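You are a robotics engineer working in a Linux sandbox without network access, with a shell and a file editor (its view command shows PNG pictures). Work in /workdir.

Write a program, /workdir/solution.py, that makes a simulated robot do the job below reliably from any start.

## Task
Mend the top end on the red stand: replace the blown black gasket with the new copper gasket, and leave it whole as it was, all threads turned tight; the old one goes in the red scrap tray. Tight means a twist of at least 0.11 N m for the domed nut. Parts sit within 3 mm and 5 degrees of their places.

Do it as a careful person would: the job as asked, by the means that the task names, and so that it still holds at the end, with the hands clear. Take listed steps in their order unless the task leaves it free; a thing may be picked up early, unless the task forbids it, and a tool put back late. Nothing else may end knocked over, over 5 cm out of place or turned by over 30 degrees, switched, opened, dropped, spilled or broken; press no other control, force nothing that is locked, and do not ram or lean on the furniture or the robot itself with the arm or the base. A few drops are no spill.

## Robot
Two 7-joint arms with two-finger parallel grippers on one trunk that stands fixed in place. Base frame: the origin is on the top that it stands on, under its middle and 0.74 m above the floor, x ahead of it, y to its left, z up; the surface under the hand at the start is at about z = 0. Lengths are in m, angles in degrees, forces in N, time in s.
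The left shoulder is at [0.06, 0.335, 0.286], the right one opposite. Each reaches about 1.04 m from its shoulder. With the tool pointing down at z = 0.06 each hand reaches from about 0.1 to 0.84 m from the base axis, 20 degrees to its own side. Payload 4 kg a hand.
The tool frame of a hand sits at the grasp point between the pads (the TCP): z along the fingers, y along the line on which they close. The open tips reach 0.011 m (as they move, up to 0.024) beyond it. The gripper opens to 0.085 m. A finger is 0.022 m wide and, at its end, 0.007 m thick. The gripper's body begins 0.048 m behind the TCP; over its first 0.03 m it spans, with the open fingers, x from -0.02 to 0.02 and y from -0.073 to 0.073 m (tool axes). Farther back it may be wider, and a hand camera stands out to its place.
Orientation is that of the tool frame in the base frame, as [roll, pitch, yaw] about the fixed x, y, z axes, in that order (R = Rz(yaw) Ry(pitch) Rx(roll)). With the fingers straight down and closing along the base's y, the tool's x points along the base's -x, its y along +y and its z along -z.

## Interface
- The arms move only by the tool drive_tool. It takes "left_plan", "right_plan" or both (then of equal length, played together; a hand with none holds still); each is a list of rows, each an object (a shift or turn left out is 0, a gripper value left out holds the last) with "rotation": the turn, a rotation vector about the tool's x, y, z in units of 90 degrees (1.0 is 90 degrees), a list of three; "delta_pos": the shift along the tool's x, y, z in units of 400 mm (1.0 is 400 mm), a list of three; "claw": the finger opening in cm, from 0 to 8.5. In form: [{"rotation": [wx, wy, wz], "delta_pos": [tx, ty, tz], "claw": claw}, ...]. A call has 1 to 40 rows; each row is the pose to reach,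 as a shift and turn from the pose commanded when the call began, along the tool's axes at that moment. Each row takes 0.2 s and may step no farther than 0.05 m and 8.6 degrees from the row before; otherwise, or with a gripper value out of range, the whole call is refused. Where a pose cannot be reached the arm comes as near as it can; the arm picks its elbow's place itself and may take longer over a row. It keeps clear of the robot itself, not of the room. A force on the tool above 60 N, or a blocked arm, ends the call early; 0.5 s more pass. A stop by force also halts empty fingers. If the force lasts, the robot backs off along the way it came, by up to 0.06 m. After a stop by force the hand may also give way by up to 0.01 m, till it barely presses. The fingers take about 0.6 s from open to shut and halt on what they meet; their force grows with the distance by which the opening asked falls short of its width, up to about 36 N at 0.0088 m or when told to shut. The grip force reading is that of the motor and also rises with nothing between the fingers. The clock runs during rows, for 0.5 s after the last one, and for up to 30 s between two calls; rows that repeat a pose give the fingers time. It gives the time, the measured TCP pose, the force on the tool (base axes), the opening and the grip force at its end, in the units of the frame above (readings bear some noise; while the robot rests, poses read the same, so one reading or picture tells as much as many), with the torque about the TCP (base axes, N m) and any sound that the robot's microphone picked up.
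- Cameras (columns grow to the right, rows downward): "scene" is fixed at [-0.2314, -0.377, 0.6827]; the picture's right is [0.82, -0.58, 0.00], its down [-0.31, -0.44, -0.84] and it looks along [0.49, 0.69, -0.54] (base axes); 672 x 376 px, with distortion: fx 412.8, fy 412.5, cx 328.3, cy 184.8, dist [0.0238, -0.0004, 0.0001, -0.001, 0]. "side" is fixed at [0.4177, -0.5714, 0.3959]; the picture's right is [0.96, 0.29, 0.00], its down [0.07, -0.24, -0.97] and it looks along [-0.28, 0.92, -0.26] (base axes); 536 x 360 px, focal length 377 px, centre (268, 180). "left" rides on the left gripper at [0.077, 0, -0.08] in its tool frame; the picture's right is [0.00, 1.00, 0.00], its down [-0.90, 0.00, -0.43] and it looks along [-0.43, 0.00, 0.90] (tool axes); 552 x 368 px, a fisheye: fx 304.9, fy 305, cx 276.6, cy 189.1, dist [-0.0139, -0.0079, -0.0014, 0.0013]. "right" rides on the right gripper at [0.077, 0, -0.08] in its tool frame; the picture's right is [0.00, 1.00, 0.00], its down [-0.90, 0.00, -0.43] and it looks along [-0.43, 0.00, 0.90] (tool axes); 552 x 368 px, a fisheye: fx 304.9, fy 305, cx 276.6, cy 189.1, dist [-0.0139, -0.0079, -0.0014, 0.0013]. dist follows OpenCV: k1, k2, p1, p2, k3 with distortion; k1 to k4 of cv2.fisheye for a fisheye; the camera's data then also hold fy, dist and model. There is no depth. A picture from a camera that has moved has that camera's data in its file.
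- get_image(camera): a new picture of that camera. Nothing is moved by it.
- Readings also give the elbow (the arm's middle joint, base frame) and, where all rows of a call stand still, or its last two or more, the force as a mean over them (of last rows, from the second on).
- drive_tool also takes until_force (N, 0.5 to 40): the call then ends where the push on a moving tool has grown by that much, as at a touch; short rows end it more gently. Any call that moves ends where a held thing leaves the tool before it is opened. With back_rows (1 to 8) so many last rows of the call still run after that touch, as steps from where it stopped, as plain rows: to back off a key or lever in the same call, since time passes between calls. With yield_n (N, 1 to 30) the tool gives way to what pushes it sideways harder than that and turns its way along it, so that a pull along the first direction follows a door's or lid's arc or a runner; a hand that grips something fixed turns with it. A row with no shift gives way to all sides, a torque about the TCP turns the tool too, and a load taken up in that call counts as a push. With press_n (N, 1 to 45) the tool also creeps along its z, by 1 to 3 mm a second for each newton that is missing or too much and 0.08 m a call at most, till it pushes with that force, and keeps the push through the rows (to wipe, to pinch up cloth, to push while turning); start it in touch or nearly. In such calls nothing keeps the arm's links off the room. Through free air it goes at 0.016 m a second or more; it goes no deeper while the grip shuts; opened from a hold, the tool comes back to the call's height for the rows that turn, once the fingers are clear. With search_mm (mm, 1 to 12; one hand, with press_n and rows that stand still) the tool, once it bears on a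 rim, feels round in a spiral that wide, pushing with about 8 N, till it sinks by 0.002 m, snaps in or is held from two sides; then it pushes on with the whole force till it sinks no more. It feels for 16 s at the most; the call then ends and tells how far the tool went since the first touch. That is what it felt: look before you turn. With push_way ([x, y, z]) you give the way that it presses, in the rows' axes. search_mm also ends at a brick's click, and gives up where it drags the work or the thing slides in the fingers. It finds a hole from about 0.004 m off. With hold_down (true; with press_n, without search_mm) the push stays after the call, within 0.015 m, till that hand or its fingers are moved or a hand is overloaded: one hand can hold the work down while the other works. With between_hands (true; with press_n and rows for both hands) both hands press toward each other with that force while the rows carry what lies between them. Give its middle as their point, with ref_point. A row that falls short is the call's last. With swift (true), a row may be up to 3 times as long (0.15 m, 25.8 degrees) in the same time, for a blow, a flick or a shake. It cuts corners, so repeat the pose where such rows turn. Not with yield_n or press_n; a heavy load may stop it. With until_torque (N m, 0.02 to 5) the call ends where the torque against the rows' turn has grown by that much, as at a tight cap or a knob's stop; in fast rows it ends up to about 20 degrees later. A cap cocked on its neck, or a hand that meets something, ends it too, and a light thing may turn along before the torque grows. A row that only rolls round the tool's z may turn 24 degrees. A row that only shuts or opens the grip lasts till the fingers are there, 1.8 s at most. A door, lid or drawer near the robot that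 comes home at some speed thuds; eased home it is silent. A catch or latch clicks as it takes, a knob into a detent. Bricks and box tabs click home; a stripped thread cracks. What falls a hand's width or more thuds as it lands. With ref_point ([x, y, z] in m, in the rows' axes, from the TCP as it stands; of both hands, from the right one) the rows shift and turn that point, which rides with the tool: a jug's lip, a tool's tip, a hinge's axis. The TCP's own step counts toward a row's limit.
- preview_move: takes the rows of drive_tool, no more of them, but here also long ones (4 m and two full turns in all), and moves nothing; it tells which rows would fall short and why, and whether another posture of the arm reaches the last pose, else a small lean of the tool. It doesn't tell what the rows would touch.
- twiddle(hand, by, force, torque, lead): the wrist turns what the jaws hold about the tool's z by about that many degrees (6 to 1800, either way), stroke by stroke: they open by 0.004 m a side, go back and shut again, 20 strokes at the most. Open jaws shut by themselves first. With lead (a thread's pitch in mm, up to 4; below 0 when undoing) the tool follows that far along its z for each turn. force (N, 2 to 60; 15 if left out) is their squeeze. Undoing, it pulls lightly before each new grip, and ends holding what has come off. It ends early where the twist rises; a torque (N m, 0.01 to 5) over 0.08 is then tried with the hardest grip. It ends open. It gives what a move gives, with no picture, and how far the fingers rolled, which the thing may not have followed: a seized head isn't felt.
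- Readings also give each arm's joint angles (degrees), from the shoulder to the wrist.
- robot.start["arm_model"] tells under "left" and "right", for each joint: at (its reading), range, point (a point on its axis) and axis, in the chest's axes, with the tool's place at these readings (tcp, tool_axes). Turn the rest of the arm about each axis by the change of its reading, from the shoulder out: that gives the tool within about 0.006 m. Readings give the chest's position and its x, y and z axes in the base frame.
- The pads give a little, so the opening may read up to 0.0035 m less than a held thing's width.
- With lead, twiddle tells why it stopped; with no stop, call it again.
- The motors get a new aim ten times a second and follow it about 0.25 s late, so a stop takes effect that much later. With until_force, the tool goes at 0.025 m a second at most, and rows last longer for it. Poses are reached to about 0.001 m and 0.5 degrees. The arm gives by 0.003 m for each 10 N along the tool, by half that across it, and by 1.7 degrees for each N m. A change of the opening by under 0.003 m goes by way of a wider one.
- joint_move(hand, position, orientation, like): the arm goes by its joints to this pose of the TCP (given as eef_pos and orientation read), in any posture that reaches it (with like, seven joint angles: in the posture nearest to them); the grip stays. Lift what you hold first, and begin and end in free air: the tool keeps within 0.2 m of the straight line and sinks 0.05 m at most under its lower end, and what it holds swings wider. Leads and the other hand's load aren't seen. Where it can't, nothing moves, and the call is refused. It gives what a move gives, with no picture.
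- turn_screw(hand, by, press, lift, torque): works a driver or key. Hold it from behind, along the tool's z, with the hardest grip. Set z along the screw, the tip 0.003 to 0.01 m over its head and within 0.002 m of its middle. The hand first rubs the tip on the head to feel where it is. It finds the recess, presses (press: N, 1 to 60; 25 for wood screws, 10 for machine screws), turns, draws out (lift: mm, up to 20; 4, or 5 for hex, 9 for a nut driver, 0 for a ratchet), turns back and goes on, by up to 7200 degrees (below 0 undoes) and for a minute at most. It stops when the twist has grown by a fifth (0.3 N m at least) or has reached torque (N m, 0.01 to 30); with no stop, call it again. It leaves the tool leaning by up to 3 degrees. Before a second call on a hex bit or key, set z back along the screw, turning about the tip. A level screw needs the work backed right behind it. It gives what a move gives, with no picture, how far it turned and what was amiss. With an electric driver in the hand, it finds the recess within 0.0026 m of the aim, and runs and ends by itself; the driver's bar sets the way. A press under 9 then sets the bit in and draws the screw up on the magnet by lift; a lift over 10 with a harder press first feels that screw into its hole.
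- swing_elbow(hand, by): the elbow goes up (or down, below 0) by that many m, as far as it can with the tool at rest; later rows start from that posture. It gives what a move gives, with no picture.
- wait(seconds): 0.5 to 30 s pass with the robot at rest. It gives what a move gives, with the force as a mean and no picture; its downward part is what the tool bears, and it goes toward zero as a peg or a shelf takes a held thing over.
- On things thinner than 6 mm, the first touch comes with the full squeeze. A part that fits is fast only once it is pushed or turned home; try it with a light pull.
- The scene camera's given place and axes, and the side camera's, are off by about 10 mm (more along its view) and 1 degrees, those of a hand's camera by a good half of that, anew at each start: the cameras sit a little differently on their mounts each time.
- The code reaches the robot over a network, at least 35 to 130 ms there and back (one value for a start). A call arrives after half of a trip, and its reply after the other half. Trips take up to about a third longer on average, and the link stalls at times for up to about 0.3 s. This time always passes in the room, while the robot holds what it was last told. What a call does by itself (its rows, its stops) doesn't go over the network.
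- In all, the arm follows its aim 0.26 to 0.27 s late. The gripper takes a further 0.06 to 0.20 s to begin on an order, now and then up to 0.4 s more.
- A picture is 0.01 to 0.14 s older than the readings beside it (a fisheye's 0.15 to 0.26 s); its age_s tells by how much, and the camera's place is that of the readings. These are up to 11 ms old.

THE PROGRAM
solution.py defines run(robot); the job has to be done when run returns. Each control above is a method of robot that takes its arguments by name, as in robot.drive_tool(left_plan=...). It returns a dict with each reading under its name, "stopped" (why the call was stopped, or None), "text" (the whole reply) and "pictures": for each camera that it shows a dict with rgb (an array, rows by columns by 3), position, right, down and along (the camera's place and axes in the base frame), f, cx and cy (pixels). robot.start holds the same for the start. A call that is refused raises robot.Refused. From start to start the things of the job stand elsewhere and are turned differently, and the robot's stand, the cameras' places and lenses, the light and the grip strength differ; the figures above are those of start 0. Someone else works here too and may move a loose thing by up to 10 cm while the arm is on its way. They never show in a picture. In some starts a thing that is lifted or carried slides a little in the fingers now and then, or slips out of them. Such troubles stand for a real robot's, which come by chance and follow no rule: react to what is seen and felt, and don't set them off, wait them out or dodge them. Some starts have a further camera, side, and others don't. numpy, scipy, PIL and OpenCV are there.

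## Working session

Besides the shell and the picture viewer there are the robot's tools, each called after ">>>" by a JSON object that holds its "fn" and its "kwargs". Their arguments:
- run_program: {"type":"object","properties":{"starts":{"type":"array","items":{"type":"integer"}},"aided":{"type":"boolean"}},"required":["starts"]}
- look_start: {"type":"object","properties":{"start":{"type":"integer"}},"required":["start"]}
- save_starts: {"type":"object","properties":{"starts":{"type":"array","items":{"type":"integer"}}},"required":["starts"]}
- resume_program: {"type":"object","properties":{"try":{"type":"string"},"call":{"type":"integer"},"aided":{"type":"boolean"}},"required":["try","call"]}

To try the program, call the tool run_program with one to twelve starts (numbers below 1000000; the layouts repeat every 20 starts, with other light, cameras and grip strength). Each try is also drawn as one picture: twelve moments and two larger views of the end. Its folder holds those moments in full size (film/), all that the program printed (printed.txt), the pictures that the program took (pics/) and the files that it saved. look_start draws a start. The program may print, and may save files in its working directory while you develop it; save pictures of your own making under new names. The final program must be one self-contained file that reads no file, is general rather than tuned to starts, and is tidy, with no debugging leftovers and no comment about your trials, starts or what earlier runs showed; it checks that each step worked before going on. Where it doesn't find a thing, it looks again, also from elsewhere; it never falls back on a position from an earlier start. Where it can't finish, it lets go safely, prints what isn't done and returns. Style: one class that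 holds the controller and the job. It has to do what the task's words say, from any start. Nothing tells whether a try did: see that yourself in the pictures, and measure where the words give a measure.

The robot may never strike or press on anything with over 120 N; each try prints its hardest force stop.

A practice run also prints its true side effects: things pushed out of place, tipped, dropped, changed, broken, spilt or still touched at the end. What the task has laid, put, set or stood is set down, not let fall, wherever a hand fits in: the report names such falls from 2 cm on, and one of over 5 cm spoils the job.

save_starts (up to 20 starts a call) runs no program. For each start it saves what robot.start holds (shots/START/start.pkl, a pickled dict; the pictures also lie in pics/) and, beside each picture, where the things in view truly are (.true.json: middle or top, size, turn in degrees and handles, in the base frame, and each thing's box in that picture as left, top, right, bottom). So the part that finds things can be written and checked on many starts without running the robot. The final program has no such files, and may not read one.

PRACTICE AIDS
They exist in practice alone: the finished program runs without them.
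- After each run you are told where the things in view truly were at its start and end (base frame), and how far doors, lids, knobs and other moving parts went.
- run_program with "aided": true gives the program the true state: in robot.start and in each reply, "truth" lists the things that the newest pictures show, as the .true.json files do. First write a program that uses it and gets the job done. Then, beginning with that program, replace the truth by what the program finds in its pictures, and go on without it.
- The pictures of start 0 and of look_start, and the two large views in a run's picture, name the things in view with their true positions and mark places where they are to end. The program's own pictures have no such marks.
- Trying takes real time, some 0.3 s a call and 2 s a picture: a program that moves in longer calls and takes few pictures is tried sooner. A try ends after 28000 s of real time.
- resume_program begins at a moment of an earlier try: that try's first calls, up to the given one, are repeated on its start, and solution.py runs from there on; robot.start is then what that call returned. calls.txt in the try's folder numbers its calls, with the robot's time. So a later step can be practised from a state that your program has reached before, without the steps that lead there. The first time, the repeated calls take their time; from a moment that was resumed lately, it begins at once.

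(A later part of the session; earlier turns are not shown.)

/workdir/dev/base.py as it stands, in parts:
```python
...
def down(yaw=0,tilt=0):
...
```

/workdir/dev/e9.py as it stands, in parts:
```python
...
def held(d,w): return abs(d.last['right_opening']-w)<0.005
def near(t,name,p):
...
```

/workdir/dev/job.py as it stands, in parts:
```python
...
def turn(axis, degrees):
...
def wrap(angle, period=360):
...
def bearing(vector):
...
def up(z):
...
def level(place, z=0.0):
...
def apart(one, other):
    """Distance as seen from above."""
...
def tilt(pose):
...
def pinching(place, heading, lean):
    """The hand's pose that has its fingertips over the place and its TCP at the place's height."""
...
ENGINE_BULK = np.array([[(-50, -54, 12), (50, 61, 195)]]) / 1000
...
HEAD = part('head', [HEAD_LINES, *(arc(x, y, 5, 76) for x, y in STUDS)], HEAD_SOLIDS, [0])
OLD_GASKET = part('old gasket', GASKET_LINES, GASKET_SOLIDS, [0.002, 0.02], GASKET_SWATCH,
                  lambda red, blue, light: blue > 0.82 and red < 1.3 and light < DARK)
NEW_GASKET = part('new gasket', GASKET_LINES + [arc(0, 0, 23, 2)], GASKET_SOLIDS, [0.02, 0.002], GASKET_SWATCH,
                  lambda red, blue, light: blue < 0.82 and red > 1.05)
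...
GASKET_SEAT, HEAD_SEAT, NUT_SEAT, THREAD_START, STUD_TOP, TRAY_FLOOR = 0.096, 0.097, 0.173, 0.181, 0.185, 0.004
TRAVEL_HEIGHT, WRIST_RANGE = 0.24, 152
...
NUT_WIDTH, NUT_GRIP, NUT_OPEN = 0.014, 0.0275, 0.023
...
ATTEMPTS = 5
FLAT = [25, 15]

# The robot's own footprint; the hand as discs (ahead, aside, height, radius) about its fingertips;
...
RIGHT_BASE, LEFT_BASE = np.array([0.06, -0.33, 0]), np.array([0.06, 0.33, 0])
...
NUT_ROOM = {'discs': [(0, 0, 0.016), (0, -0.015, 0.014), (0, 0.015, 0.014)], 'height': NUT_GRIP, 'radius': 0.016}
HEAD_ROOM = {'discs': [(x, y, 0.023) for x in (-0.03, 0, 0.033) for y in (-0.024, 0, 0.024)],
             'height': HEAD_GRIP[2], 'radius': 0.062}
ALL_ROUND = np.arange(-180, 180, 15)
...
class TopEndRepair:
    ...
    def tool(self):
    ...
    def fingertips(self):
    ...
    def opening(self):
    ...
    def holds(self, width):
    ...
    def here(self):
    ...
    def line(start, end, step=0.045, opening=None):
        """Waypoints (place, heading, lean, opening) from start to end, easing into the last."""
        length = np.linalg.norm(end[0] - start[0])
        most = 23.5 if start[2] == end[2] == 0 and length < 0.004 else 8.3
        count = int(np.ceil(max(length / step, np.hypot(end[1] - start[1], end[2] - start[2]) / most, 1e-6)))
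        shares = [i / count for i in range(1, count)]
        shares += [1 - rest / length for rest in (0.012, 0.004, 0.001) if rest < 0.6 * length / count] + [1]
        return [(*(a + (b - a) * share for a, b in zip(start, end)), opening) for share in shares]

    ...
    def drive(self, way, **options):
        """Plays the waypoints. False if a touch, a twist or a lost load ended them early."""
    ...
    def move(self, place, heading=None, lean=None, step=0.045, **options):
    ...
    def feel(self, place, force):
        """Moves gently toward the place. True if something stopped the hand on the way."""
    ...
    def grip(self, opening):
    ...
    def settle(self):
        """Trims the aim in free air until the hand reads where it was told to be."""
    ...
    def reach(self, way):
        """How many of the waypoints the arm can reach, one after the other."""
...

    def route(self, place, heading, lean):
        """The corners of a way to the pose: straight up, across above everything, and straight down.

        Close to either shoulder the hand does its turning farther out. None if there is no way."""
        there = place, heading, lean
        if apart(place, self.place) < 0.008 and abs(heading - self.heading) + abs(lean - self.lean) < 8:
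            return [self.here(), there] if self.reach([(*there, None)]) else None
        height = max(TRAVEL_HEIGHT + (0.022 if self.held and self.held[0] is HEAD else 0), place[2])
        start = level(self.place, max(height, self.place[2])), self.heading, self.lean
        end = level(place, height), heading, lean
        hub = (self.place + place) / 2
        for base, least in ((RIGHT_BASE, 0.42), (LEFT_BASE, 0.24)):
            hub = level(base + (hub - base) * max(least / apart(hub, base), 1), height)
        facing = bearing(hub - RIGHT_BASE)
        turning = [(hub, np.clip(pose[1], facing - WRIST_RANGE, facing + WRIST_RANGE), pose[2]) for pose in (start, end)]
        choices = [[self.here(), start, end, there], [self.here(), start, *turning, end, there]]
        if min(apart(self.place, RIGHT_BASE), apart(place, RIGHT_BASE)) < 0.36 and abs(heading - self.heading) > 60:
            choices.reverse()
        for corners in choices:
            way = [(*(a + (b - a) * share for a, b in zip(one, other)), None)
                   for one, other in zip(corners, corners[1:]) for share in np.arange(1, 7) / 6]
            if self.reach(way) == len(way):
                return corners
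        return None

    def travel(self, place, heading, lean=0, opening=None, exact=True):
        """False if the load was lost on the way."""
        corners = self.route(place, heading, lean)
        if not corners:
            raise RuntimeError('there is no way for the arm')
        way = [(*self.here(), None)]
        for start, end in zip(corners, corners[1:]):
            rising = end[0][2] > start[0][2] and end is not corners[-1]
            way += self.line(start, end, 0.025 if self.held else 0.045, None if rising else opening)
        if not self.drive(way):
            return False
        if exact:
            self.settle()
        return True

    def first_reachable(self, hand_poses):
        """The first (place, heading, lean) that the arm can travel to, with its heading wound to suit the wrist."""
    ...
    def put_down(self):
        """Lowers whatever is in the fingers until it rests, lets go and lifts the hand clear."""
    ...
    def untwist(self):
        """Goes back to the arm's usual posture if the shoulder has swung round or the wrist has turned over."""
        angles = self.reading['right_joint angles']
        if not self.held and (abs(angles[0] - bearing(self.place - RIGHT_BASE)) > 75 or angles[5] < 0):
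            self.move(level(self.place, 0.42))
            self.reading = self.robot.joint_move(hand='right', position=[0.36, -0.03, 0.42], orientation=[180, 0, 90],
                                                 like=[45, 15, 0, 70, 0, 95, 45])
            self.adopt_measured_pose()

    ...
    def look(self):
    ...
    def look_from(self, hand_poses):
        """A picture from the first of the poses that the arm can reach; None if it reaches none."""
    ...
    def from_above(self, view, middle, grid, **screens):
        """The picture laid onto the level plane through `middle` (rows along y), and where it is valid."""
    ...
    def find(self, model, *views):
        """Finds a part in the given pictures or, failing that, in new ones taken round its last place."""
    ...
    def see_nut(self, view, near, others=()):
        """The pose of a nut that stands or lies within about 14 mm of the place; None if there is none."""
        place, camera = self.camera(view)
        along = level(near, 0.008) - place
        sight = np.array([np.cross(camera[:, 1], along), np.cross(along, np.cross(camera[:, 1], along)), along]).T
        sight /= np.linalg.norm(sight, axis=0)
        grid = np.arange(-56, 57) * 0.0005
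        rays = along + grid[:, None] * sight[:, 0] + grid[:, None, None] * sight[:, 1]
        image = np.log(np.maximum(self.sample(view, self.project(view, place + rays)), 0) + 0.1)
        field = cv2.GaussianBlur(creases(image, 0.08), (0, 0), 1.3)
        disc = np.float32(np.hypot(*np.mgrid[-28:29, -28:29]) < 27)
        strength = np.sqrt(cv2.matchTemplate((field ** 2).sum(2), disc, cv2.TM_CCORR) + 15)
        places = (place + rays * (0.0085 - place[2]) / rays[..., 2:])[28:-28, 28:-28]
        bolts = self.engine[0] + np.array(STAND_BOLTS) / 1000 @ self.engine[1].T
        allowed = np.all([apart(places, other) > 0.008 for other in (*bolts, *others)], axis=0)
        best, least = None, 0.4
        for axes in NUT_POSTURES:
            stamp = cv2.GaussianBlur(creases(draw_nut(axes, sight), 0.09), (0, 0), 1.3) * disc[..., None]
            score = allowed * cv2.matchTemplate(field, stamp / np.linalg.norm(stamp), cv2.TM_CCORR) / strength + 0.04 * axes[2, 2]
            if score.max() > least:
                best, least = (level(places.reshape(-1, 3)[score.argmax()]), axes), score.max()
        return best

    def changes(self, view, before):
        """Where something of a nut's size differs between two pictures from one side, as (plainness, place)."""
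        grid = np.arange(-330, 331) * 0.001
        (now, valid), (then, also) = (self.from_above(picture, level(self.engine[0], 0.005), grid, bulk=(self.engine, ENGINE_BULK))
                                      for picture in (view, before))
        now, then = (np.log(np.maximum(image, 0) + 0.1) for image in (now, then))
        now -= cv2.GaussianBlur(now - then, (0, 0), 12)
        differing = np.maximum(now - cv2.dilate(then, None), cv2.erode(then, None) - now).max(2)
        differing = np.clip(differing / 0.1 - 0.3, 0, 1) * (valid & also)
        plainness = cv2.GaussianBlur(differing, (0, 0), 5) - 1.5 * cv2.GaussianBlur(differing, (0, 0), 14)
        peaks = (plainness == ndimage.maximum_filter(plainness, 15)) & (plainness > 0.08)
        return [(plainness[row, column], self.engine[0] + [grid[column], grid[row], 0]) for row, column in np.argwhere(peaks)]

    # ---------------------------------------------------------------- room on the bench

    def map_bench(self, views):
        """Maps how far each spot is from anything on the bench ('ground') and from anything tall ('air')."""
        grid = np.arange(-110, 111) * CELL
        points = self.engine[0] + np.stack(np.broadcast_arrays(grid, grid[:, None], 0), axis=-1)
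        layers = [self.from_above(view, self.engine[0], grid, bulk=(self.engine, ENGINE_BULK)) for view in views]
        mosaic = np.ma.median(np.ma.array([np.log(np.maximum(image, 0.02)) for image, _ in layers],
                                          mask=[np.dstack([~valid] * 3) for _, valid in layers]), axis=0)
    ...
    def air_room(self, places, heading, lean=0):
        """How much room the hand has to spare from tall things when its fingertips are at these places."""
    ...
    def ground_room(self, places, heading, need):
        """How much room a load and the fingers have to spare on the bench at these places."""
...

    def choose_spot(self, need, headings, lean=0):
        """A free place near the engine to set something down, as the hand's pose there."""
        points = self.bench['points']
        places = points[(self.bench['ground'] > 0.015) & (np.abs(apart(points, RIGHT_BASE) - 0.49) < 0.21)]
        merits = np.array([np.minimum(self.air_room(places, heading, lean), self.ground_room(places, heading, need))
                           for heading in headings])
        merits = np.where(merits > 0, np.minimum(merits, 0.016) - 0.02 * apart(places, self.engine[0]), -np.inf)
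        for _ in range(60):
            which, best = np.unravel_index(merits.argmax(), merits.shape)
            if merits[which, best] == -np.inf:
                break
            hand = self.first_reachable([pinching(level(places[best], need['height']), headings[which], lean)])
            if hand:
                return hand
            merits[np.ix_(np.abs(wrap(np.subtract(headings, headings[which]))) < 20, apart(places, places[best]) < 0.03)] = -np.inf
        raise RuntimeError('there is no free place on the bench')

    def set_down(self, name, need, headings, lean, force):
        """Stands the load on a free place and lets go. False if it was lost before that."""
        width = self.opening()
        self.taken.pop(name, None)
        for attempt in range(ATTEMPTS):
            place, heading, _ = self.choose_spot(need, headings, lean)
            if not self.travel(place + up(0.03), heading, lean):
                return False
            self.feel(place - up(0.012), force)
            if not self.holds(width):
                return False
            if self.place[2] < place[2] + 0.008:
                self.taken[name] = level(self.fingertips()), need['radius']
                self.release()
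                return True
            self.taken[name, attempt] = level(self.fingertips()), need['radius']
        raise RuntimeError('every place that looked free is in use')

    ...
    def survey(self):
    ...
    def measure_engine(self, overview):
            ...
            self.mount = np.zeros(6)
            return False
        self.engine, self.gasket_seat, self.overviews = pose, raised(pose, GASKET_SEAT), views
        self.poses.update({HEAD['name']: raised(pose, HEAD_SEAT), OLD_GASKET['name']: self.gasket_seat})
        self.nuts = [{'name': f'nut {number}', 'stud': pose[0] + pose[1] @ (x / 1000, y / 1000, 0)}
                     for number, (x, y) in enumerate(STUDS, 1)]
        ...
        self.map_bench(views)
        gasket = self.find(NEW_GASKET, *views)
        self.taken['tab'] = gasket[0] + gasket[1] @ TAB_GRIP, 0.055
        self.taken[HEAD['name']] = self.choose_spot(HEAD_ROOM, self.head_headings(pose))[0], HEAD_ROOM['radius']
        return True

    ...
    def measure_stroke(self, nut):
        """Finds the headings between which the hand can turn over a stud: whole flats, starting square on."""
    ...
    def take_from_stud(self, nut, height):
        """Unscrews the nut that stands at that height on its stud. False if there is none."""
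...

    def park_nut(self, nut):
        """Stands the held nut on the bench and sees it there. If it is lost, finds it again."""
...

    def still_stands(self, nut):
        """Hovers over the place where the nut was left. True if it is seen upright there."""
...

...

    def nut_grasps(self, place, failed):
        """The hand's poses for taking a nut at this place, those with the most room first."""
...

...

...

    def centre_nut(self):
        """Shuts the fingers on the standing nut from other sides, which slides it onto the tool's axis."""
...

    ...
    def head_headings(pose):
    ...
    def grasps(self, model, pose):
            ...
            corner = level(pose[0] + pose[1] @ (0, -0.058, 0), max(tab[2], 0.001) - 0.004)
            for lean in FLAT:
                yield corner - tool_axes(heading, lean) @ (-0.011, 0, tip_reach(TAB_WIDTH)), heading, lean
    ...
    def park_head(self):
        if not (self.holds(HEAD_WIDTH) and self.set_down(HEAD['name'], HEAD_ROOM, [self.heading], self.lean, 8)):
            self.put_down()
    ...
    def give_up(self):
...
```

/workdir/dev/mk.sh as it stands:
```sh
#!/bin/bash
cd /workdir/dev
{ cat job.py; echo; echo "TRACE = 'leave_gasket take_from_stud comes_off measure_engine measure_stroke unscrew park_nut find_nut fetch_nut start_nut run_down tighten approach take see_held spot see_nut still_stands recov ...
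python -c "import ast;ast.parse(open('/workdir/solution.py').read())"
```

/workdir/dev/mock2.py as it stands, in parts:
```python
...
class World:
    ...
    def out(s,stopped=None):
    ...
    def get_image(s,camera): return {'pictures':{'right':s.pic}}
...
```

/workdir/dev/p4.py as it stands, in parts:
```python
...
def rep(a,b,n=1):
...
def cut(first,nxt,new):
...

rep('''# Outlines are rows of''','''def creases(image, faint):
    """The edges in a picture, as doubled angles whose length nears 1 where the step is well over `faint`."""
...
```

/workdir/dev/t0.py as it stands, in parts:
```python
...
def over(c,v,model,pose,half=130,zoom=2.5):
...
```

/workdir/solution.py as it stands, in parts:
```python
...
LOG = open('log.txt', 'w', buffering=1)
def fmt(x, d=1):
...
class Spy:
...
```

View /workdir/pics/a.png

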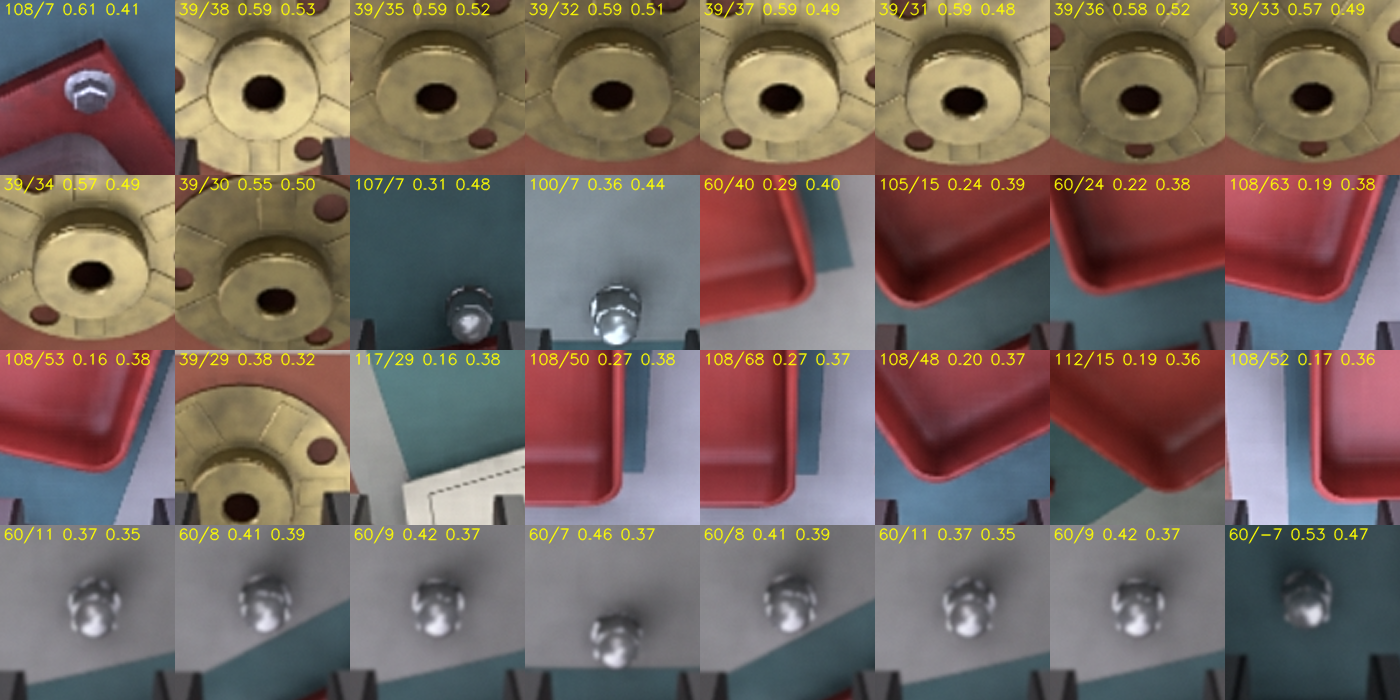

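```bash
cd /workdir/dev; cat > p8.py <<'EOF'
exec(open('p4.py').read().split("rep('''# Outlines")[0])
rep("FLAT = [25, 15]\n","")
rep("for lean in FLAT:","for lean in (15, 10, 20):")
rep("most = 23.5 if start[2] == end[2] == 0 and length < 0.004 else 8.3",
    "most = 23.5 if start[2] == end[2] == 0 and length < min(0.004, 3e-5 * abs(end[1] - start[1])) else 8.3")
cut("    def route(self","    def travel(self",'''    def way_up(self, pose, height):
        """Corners from the pose straight up to the height. A hand that leans for a nut rights itself on the way."""
        place, heading, lean = pose
        if self.held or 0 <= lean <= 20:
            return [pose, (level(place, max(place[2], height)), heading, lean)]
        return [pose, (level(place, max(place[2], 0.16)), heading, lean), (level(place, max(place[2], height)), heading, 0)]

    def route(self, place, heading, lean):
        """The corners of a way to the pose: straight up, across above everything, and straight down.

        Close to either shoulder the hand does its turning farther out. None if there is no way."""
        there = place, heading, lean
        if apart(place, self.place) < 0.008 and abs(heading - self.heading) + abs(lean - self.lean) < 8:
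            return [self.here(), there] if self.reach([(*there, None)]) else None
        height = max(TRAVEL_HEIGHT + (0.022 if self.held and self.held[0] is HEAD else 0), place[2])
        rise, fall = self.way_up(self.here(), height), self.way_up(there, height)[::-1]
        hub = (self.place + place) / 2
        for base, least in ((RIGHT_BASE, 0.42), (LEFT_BASE, 0.24)):
            hub = level(base + (hub - base) * max(least / apart(hub, base), 1), height)
        facing = bearing(hub - RIGHT_BASE)
        turning = [(hub, np.clip(pose[1], facing - WRIST_RANGE, facing + WRIST_RANGE), pose[2]) for pose in (rise[-1], fall[0])]
        choices = [rise + fall, rise + turning + fall]
        if min(apart(self.place, RIGHT_BASE), apart(place, RIGHT_BASE)) < 0.36 and abs(heading - self.heading) > 60:
            choices.reverse()
        for corners in choices:
            way = [(*(a + (b - a) * share for a, b in zip(one, other)), None) for one, other in zip(corners, corners[1:])
                   for share in np.linspace(0, 1, min(40 // (len(corners) - 1), 6) + 1)[1:]]
            if self.reach(way) == len(way):
                return corners
        return None

''')
rep("if not self.held and (abs(angles[0] - bearing(self.place - RIGHT_BASE)) > 75 or angles[5] < 0):",
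    "if not self.held and (abs(angles[0] - bearing(self.place - RIGHT_BASE)) > 75 or angles[3] < 8 or angles[5] < 0):")
rep("if the shoulder has swung round or the wrist has turned over.","if the shoulder has swung round or the elbow or wrist has turned over.")
# see_nut at any floor
rep("along = level(near, 0.008) - place","along = near + up(0.008) - place")
rep("(0.0085 - place[2])","(near[2] + 0.0085 - place[2])")
rep("best, least = None, 0.4\n        for axes in NUT","best, least = None, 0.35\n        for axes in NUT")
rep("(level(places.reshape(-1, 3)[score.argmax()]), axes)","(level(places.reshape(-1, 3)[score.argmax()], near[2]), axes)")
cut("    def changes(self","    # ---------------------------------------------------------------- room",'''    def changes(self, pairs, floor, least):
        """Places at that height where something of a nut's size differs within the pairs of pictures, plainest first."""
        grid = np.arange(-330, 331) * 0.001 if floor == 0 else np.arange(-90, 91) * 0.001
        middle, bulk = level(self.engine[0], floor), (self.engine, ENGINE_BULK if floor == 0 else [])
        total, count = np.zeros((len(grid), len(grid))), 1
        for pair in pairs:
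            (now, valid), (then, also) = (self.from_above(view, middle + up(0.007), grid, bulk=bulk) for view in pair)
            now, then = (np.log(np.maximum(image, 0) + 0.1) for image in (now, then))
            now -= cv2.GaussianBlur(now - then, (0, 0), 12)
            differing = np.maximum(now - cv2.dilate(then, None), cv2.erode(then, None) - now).max(2)
            differing = np.clip(differing / 0.1 - 0.3, 0, 1) * (valid & also)
            total += np.maximum(cv2.GaussianBlur(differing, (0, 0), 5) - 1.5 * cv2.GaussianBlur(differing, (0, 0), 14), 0)
            count += valid & also
        plainness = total / count
        peaks = np.argwhere((plainness == ndimage.maximum_filter(plainness, 21)) & (plainness > least))
        return [middle + (grid[column], grid[row], 0) for row, column in sorted(peaks, key=lambda peak: -plainness[tuple(peak)])]

''')
cut("    def choose_spot(self","            if not self.travel(place + up(0.03)",'''    def choose_spot(self, near, need, headings, lean=0):
        """A free place near the given one to set something down, as the hand's pose there.

        Under 'next', the need may name a further (turn, lean) that the hand must have room for."""
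        ways = [(0, lean), *need.get('next', ())]
        places = self.bench['points']
        places = places[(self.bench['ground'] > 0.015) & (np.abs(apart(places, RIGHT_BASE) - 0.49) < 0.21)]
        merits = np.min([[np.minimum(self.air_room(places, heading + turned, leaning), self.ground_room(places, heading + turned, need))
                          for heading in headings] for turned, leaning in ways], axis=0)
        merits = np.where(merits > 0, np.minimum(merits, 0.012) - 0.04 * apart(places, near), -np.inf)
        for _ in range(60):
            which, best = np.unravel_index(merits.argmax(), merits.shape)
            if merits[which, best] == -np.inf:
                break
            hands = [self.first_reachable([pinching(level(places[best], need['height']), headings[which] + turned, leaning)])
                     for turned, leaning in ways]
            if all(hands):
                return hands[0]
            merits[np.ix_(np.abs(wrap(np.subtract(headings, headings[which]))) < 20, apart(places, places[best]) < 0.03)] = -np.inf
        raise RuntimeError('there is no free place on the bench')

    def set_down(self, name, near, need, headings, lean, force):
        """Stands the load on a free place and lets go. False if it was lost before that."""
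        width = self.opening()
        self.taken.pop(name, None)
        for attempt in range(ATTEMPTS):
            place, heading, _ = self.choose_spot(near, need, headings, lean)
''')
rep("self.choose_spot(HEAD_ROOM, self.head_headings(pose))","self.choose_spot(pose[0], HEAD_ROOM, self.head_headings(pose))")
rep("self.set_down(HEAD['name'], HEAD_ROOM, [self.heading], self.lean, 8)","self.set_down(HEAD['name'], self.engine[0], HEAD_ROOM, [self.heading], self.lean, 8)")
rep("gasket = self.find(NEW_GASKET, *views)\n","gasket = self.poses['rest'] = self.find(NEW_GASKET, *views)\n")
cut("    def park_nut(self","    def still_stands",'''    def stand_nut(self, nut, need=NUT_ROOM, lean=0):
        """Sets the held nut down on its stud's side of the engine. True if it is seen upright there."""
        outward = self.engine[0] + 4 * (nut['stud'] - self.engine[0])
        parked = self.opening() > 0.011 and self.set_down(nut['name'], outward, need, ALL_ROUND, lean, 2.5)
        nut.update(place=level(self.fingertips()), heading=self.heading)
        return parked and self.still_stands(nut)

    def park_nut(self, nut):
        nut['centred'] = True
        if not (self.holds(NUT_WIDTH) and self.stand_nut(nut)):
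            self.recover_nut(nut, [])

''')
rep('''        nut['centred'] = True
        if not (self.holds''','''        nut.update(place=level(self.fingertips()), centred=True)
        if not (self.holds''')
cut("    def nut_grasps(self","    def centre_nut",'''    def nut_room(self, place, heading, lean):
        """What room the hand and the fingers have to spare for taking a nut here: on the bench or on the engine."""
        if place[2] == 0:
            return self.air_room(place[None], heading, lean)[0], self.ground_room(place[None], heading, NUT_ROOM)[0]
        fingers = place + np.array([(x, y, 0) for x in (-0.011, 0, 0.011) for y in (-0.019, 0.019)]) @ turn('z', heading).T
        return 0.006 if lean == 0 else -1, min(apart(fingers, nut['stud']).min() for nut in self.nuts) - 0.012

    def nut_grasps(self, place, avoid):
        """The hand's poses that have room to take a nut at this place, the best first."""
        merits = {}
        for heading, lean in itertools.product(ALL_ROUND, (0, -20)):
            hand, fingers = self.nut_room(place, heading, lean)
            if hand > -0.002:
                merits[heading, lean] = (min(hand, 0.006) + 0.3 * min(fingers, 0.004) + 0.0001 * lean
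                                         - 0.01 * sum(abs(wrap(heading - other)) < 40 for other in avoid))
        return (pinching(place + up(NUT_GRIP), *way) for way in sorted(merits, key=merits.get, reverse=True))

    def hover_over_nut(self, hand):
        """Comes down gently to look at a nut from over the grasp. False if something is in the way."""
        hover = hand[0] + up(0.052)
        self.travel(level(hover, max(hover[2] + 0.01, 0.16)), *hand[1:], opening=0.03)
        return not self.feel(hover, 5)

    def suspects(self, last):
        """Yields places where a nut may be: its last place, if any, then where the engine's top or the bench has changed.

        The bench has also changed where the gaskets went and came from; those places come last."""
        yield from last
        gaskets = np.array([self.poses[name][0] for name in (OLD_GASKET['name'], 'rest')])
        for least in (0.13, 0.08):
            pairs = [(self.look_from([before['hand']]), before) for before in self.overviews]
            pairs = [pair for pair in pairs if pair[0]]
            for place in self.changes(pairs, NUT_SEAT, 0.18):
                if (np.abs((place - self.engine[0]) @ self.engine[1])[:2] < (0.036, 0.042)).all():
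                    yield place
            yield from sorted(self.changes(pairs, 0, least), key=lambda place: apart(gaskets, place).min() < 0.08)[:12]

    def find_nut(self, nut, failures):
        """The pose of the nut, with the hand left hovering over it; None if it is nowhere to be seen.

        `failures` holds the place and heading of each grasp that has failed so far."""
        others = [other['stud'] for other in self.nuts] + [other['place'] for other in self.nuts if other['name'] in self.taken]
        for place in self.suspects([] if failures else [nut['place']]):
            for _ in range(2):
                avoid = [heading for where, heading in failures if apart(where, place) < 0.012]
                if len(avoid) > 2 or any(apart(place, other) < 0.011 for other in others):
                    break
                self.untwist()
                hand = self.first_reachable(self.nut_grasps(place, avoid))
                pose = hand and self.hover_over_nut(hand) and self.see_nut(self.look(), place, others)
                if not pose:
                    break
                if apart(pose[0], place) < 0.011:
                    return pose
                place = pose[0]
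        return None

    def pinch_nut(self, hand):
        """Feels down to whatever the nut lies on and grips it there, any way up. False if that failed."""
        self.move(level(hand[0], self.place[2]))
        self.settle()
        self.feel(hand[0] - up(0.01), 3)
        self.move(self.place + up(0.0015))
        self.grip(0.0)
        if 0.012 < self.opening() < 0.022 and not self.feel(self.place + up(0.01), 5):
            return True
        self.grip(0.03)
        return False

    def right_nut(self, nut, pose, failures):
        """Takes the nut below the hand to a free place. True if it stands upright there.

        One on its side is taken with the hand leaning toward its dome and set down leaning the other way;
        where there is no room for that, it is first laid where there is."""
        hand, need, lean = pinching(pose[0] + up(NUT_GRIP), self.heading, self.lean), NUT_ROOM, self.lean
        if tilt(pose) > 45:
            dome = bearing(pose[1][:, 2])
            lifting = min(self.nut_room(pose[0], dome, -20)) > -0.003 and self.first_reachable(
                [pinching(pose[0] + level(0.003 * pose[1][:, 2], NUT_GRIP), dome, -20)])
            if lifting:
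                self.hover_over_nut(lifting)
                hand, lean = lifting, 50
            else:
                need = {**NUT_ROOM, 'next': [(dome - self.heading, -20)]}
        if not self.pinch_nut(hand):
            failures.append((pose[0], self.heading))
            return False
        failures.clear()
        return self.stand_nut(nut, need, lean)

    def recover_nut(self, nut, failures):
        """Finds a nut that is not as it was left, be it back on its stud, and stands it on a free place."""
        for _ in range(2 * ATTEMPTS):
            self.taken.pop(nut['name'], None)
            nut['centred'] = False
            on_stud = apart(nut['place'], nut['stud']) < 0.05 and not failures and self.take_from_stud(nut, THREAD_START)
            pose = not on_stud and self.find_nut(nut, failures)
            if not (on_stud or pose or self.take_from_stud(nut, THREAD_START)):
                raise RuntimeError(f'{nut["name"]} is nowhere to be seen')
            if self.right_nut(nut, pose, failures) if pose else self.stand_nut(nut):
                return
        raise RuntimeError(f'{nut["name"]} cannot be stood upright')

    def fetch_nut(self, nut):
        """Picks the nut up from the bench, on the tool's axis. False if that failed."""
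        if not self.still_stands(nut):
            self.recover_nut(nut, [])
            return False
        self.taken.pop(nut['name'], None)
        self.travel(level(nut['place'], 0.048), self.heading)
        if not self.feel(level(nut['place'], NUT_GRIP), 6):
            self.grip(0.0)
            if not nut['centred']:
                self.centre_nut()
            if self.holds(NUT_WIDTH):
                return True
        self.put_down()
        self.recover_nut(nut, [(nut['place'], self.heading)])
        return False

''')
open('job.py','w').write(s)
EOF
python p8.py; sed -n 73,110p mock2.py | cut -c1-260
```

```text
class M(TopEndRepair):
    def look(s):
        if not s.queue: return 'mock'
        p=s.queue.pop(0); s.world.pic=p; keep=s.reading; s.reading=p; v=super().look(); s.reading=keep; return v
    def best_fit(s,v,m,g,free):
        if v!='mock': return super().best_fit(v,m,g,free)
        return s.world.poses[m['name']]
    def spot(s,v,m,near,r):
        if v!='mock': return super().spot(v,m,near,r)
        p=s.world.poses[m['name']]; return p if apart(p[0],near)<r else None
    def leave_gasket(s): pass
    def see_nut(s,v,near,others=()): return ([(level(n["p"]),np.eye(3)) for n in s.world.nuts if n["p"][2]<0.01 and apart(n["p"],near)<0.014]+[None])[0]
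    def changes(s,v,b): return [(0.3,level(n["p"])) for n in s.world.nuts if n["p"][2]<0.01]
if __name__=='__main__':
  for a in sys.argv[1:]:
    n,*slip=map(int,a.split(',')); P=load(f'012_start{n}'); w=World(n,P,slip); c=M(Spy(w) if os.environ.get('SOL') else w); c.world=w; c.queue=P[:6]; c.repair(); print(n,round(w.t),w.calls,round(w.maxrot),w.log,[round(x['t'] or 0) for x in w.nuts])
```

```bash
cd /workdir/dev; sed -i 's/not self.feel(self.place + up(0.01), 5)/not self.feel(self.place + up(0.01), 8)/' job.py
sed -i 's/def changes(s,v,b): return \[(0.3,level(n\["p"\])) for n in s.world.nuts if n\["p"\]\[2\]<0.01\]/def changes(s,v,floor,least): return [level(n["p"]) for n in s.world.nuts if n["p"][2]<0.01 and floor==0]/' mock2.py
time python mock2.py 1 17,900 1,370 1,200 1,905 2>&1 | cut -c1-300
cat > x5.py <<'EOF'

def run(robot):
    spy = Spy(robot); c = TopEndRepair(spy); rng = np.random.default_rng(int(robot.start['pictures']['right']['rgb'].sum()) % 100000)
    def T(tag):
        r = spy.get_image(camera='right'); studs = np.array([n['stud'] for n in c.nuts[1:]])
        L = [x for x in r['truth'] if 'domed' in x['name'] and apart(studs, np.array(x['centre'])).min() > 0.003]
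        print('TRUTH', tag, [(x.get('centre'), x.get('tilt')) for x in L], file=LOG)
    try:
        c.survey(); nut = c.nuts[0]; c.take_from_stud(nut, NUT_SEAT)
        for k in range(4):
            spot = level(nut['stud'], 0.24) + turn('z', rng.uniform(0, 360)) @ (rng.uniform(0.003, 0.045), 0, 0)
            c.measure_stroke(nut); c.travel(spot, c.heading)
            print('DROP', fmt(spot - c.engine[0]), file=LOG); c.grip(c.opening() + 0.008); c.drive([(*c.here(), 0.0)] * 3); T('dropped')
            c.park_nut(nut); T('recovered')
            for _ in range(4):
                if c.fetch_nut(nut): break
            T('fetched'); print('OFF', fmt(c.tool()[0]), file=LOG)
        c.park_nut(nut); print('all recovered')
    except Exception as e:
        print(repr(e)); print('FAIL', repr(e), file=LOG); print(traceback.format_exc(), file=LOG); c.give_up()
EOF
./mk.sh right_nut stand_nut; cat x5.py >> ../solution.py
```

```text
Traceback (most recent call last):
  File "/workdir/dev/mock2.py", line 88, in <module>
    n,*slip=map(int,a.split(',')); P=load(f'012_start{n}'); w=World(n,P,slip); c=M(Spy(w) if os.environ.get('SOL') else w); c.world=w; c.queue=P[:6]; c.repair(); print(n,round(w.t),w.calls,round(w.maxrot),w.log,[round(x['t'] or 0) for x in w.nuts])
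                                                                                                                                                      ~~~~~~~~^^
  File "/workdir/dev/job.py", line 1273, in repair
    step()
    ~~~~^^
  File "/workdir/dev/job.py", line 853, in take_off_nuts
    self.park_nut(nut)
    ~~~~~~~~~~~~~^^^^^
  File "/workdir/dev/job.py", line 837, in park_nut
    if not (self.holds(NUT_WIDTH) and self.stand_nut(nut)):
                                      ~~~~~~~~~~~~~~^^^^^
  File "/workdir/dev/job.py", line 831, in stand_nut
    parked = self.opening() > 0.011 and self.set_down(nut['name'], outward, need, ALL_ROUND, lean, 2.5)
                                        ~~~~~~~~~~~~~^^^^^^^^^^^^^^^^^^^^^^^^^^^^^^^^^^^^^^^^^^^^^^^^^^
  File "/workdir/dev/job.py", line 714, in set_down
    if not self.travel(place + up(0.03), heading, lean):
           ~~~~~~~~~~~^^^^^^^^^^^^^^^^^^^^^^^^^^^^^^^^^
  File "/workdir/dev/job.py", line 325, in travel
    if not self.drive(way):
           ~~~~~~~~~~^^^^^
  File "/workdir/dev/job.py", line 241, in drive
    self.reading = self.robot.drive_tool(right_plan=self.rows(rows), **options)
                   ~~~~~~~~~~~~~~~~~~~~~^^^^^^^^^^^^^^^^^^^^^^^^^^^^^^^^^^^^^^^
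  File "/workdir/dev/mock2.py", line 69, in drive_tool
    return s.out()
           ~~~~~^^
  File "/workdir/dev/mock2.py", line 17, in out
    s.l['right_joint angles']=[bearing(s.p-RIGHT_BASE)]+[0]*5+[s.h-bearing(s.p-RIGHT_BASE)]; assert abs(s.l['right_joint angles'][6])<170,s.l['right_joint angles']; return dict(s.l)
                                                                                                    ^^^^^^^^^^^^^^^^^^^^^^^^^^^^^^^^^^^^^
AssertionError: [np.float64(76.89307514534752), 0, 0, 0, 0, 0, np.float64(178.1069248546525)]
real	0m13.532s
user	0m13.669s
sys	0m0.244s
```

```bash
cd /workdir/dev; sed -i 's/+\[0\]\*5+/+[0,0,70,0,60]+/' mock2.py; sed -i 's/^    def leave_gasket(s): pass/    def leave_gasket(s): pass\n    def route(s,p,h,l): return super().route(p,h,l) if abs(h-bearing(p-RIGHT_BASE))<160 else None/' mock2.py; time python mock2.py 1 17,900 1,370 1,200 1,905 2>&1 | cut -c1-300 | grep -v "is tight"
```

```text
The top end is mended.
1 852 269 300 [('nut drop', np.float64(0.0)), ('nut drop', np.float64(0.0)), ('nut drop', np.float64(0.0)), ('nut drop', np.float64(0.0)), ('head', np.float64(0.0)), ('old gasket', np.float64(0.0)), ('new gasket', np.float64(0.0)), ('head', np.float64(0.0))] [-39, -39, -39, -39]
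The top end is mended.
17 854 270 300 [('nut drop', np.float64(0.0)), ('nut drop', np.float64(0.0)), ('nut drop', np.float64(0.0)), ('nut drop', np.float64(0.0)), ('head', np.float64(0.0)), ('old gasket', np.float64(0.0)), ('new gasket', np.float64(0.0)), ('head', np.float64(0.0))] [-39, -39, -39, -39]
The top end is mended.
1 875 279 300 [('nut drop', np.float64(0.0)), ('nut drop', np.float64(0.0)), ('nut drop', np.float64(0.0)), ('nut drop', np.float64(0.0)), ('head', np.float64(0.0)), ('old gasket', np.float64(0.1238)), ('old gasket', np.float64(0.0)), ('new gasket', np.float64(0.0)), ('head', np.float64(0.0))] [-39,
Stopped: nut 3 is nowhere to be seen. Not done: take off the nuts, lift off the head, put the old gasket in the scrap tray, lay the new gasket, put the head back, screw on the nuts, check that the nuts are tight, inspect the work.
1 317 81 300 [('nut drop', np.float64(0.0)), ('nut drop', np.float64(0.0)), ('nut drop', np.float64(0.2085))] [0, 0, 0, 0]
The top end is mended.
1 852 269 300 [('nut drop', np.float64(0.0)), ('nut drop', np.float64(0.0)), ('nut drop', np.float64(0.0)), ('nut drop', np.float64(0.0)), ('head', np.float64(0.0)), ('old gasket', np.float64(0.0)), ('new gasket', np.float64(0.0)), ('head', np.float64(0.0))] [-39, -39, -39, -39]
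real	0m56.635s
user	0m58.068s
sys	0m0.238s
```

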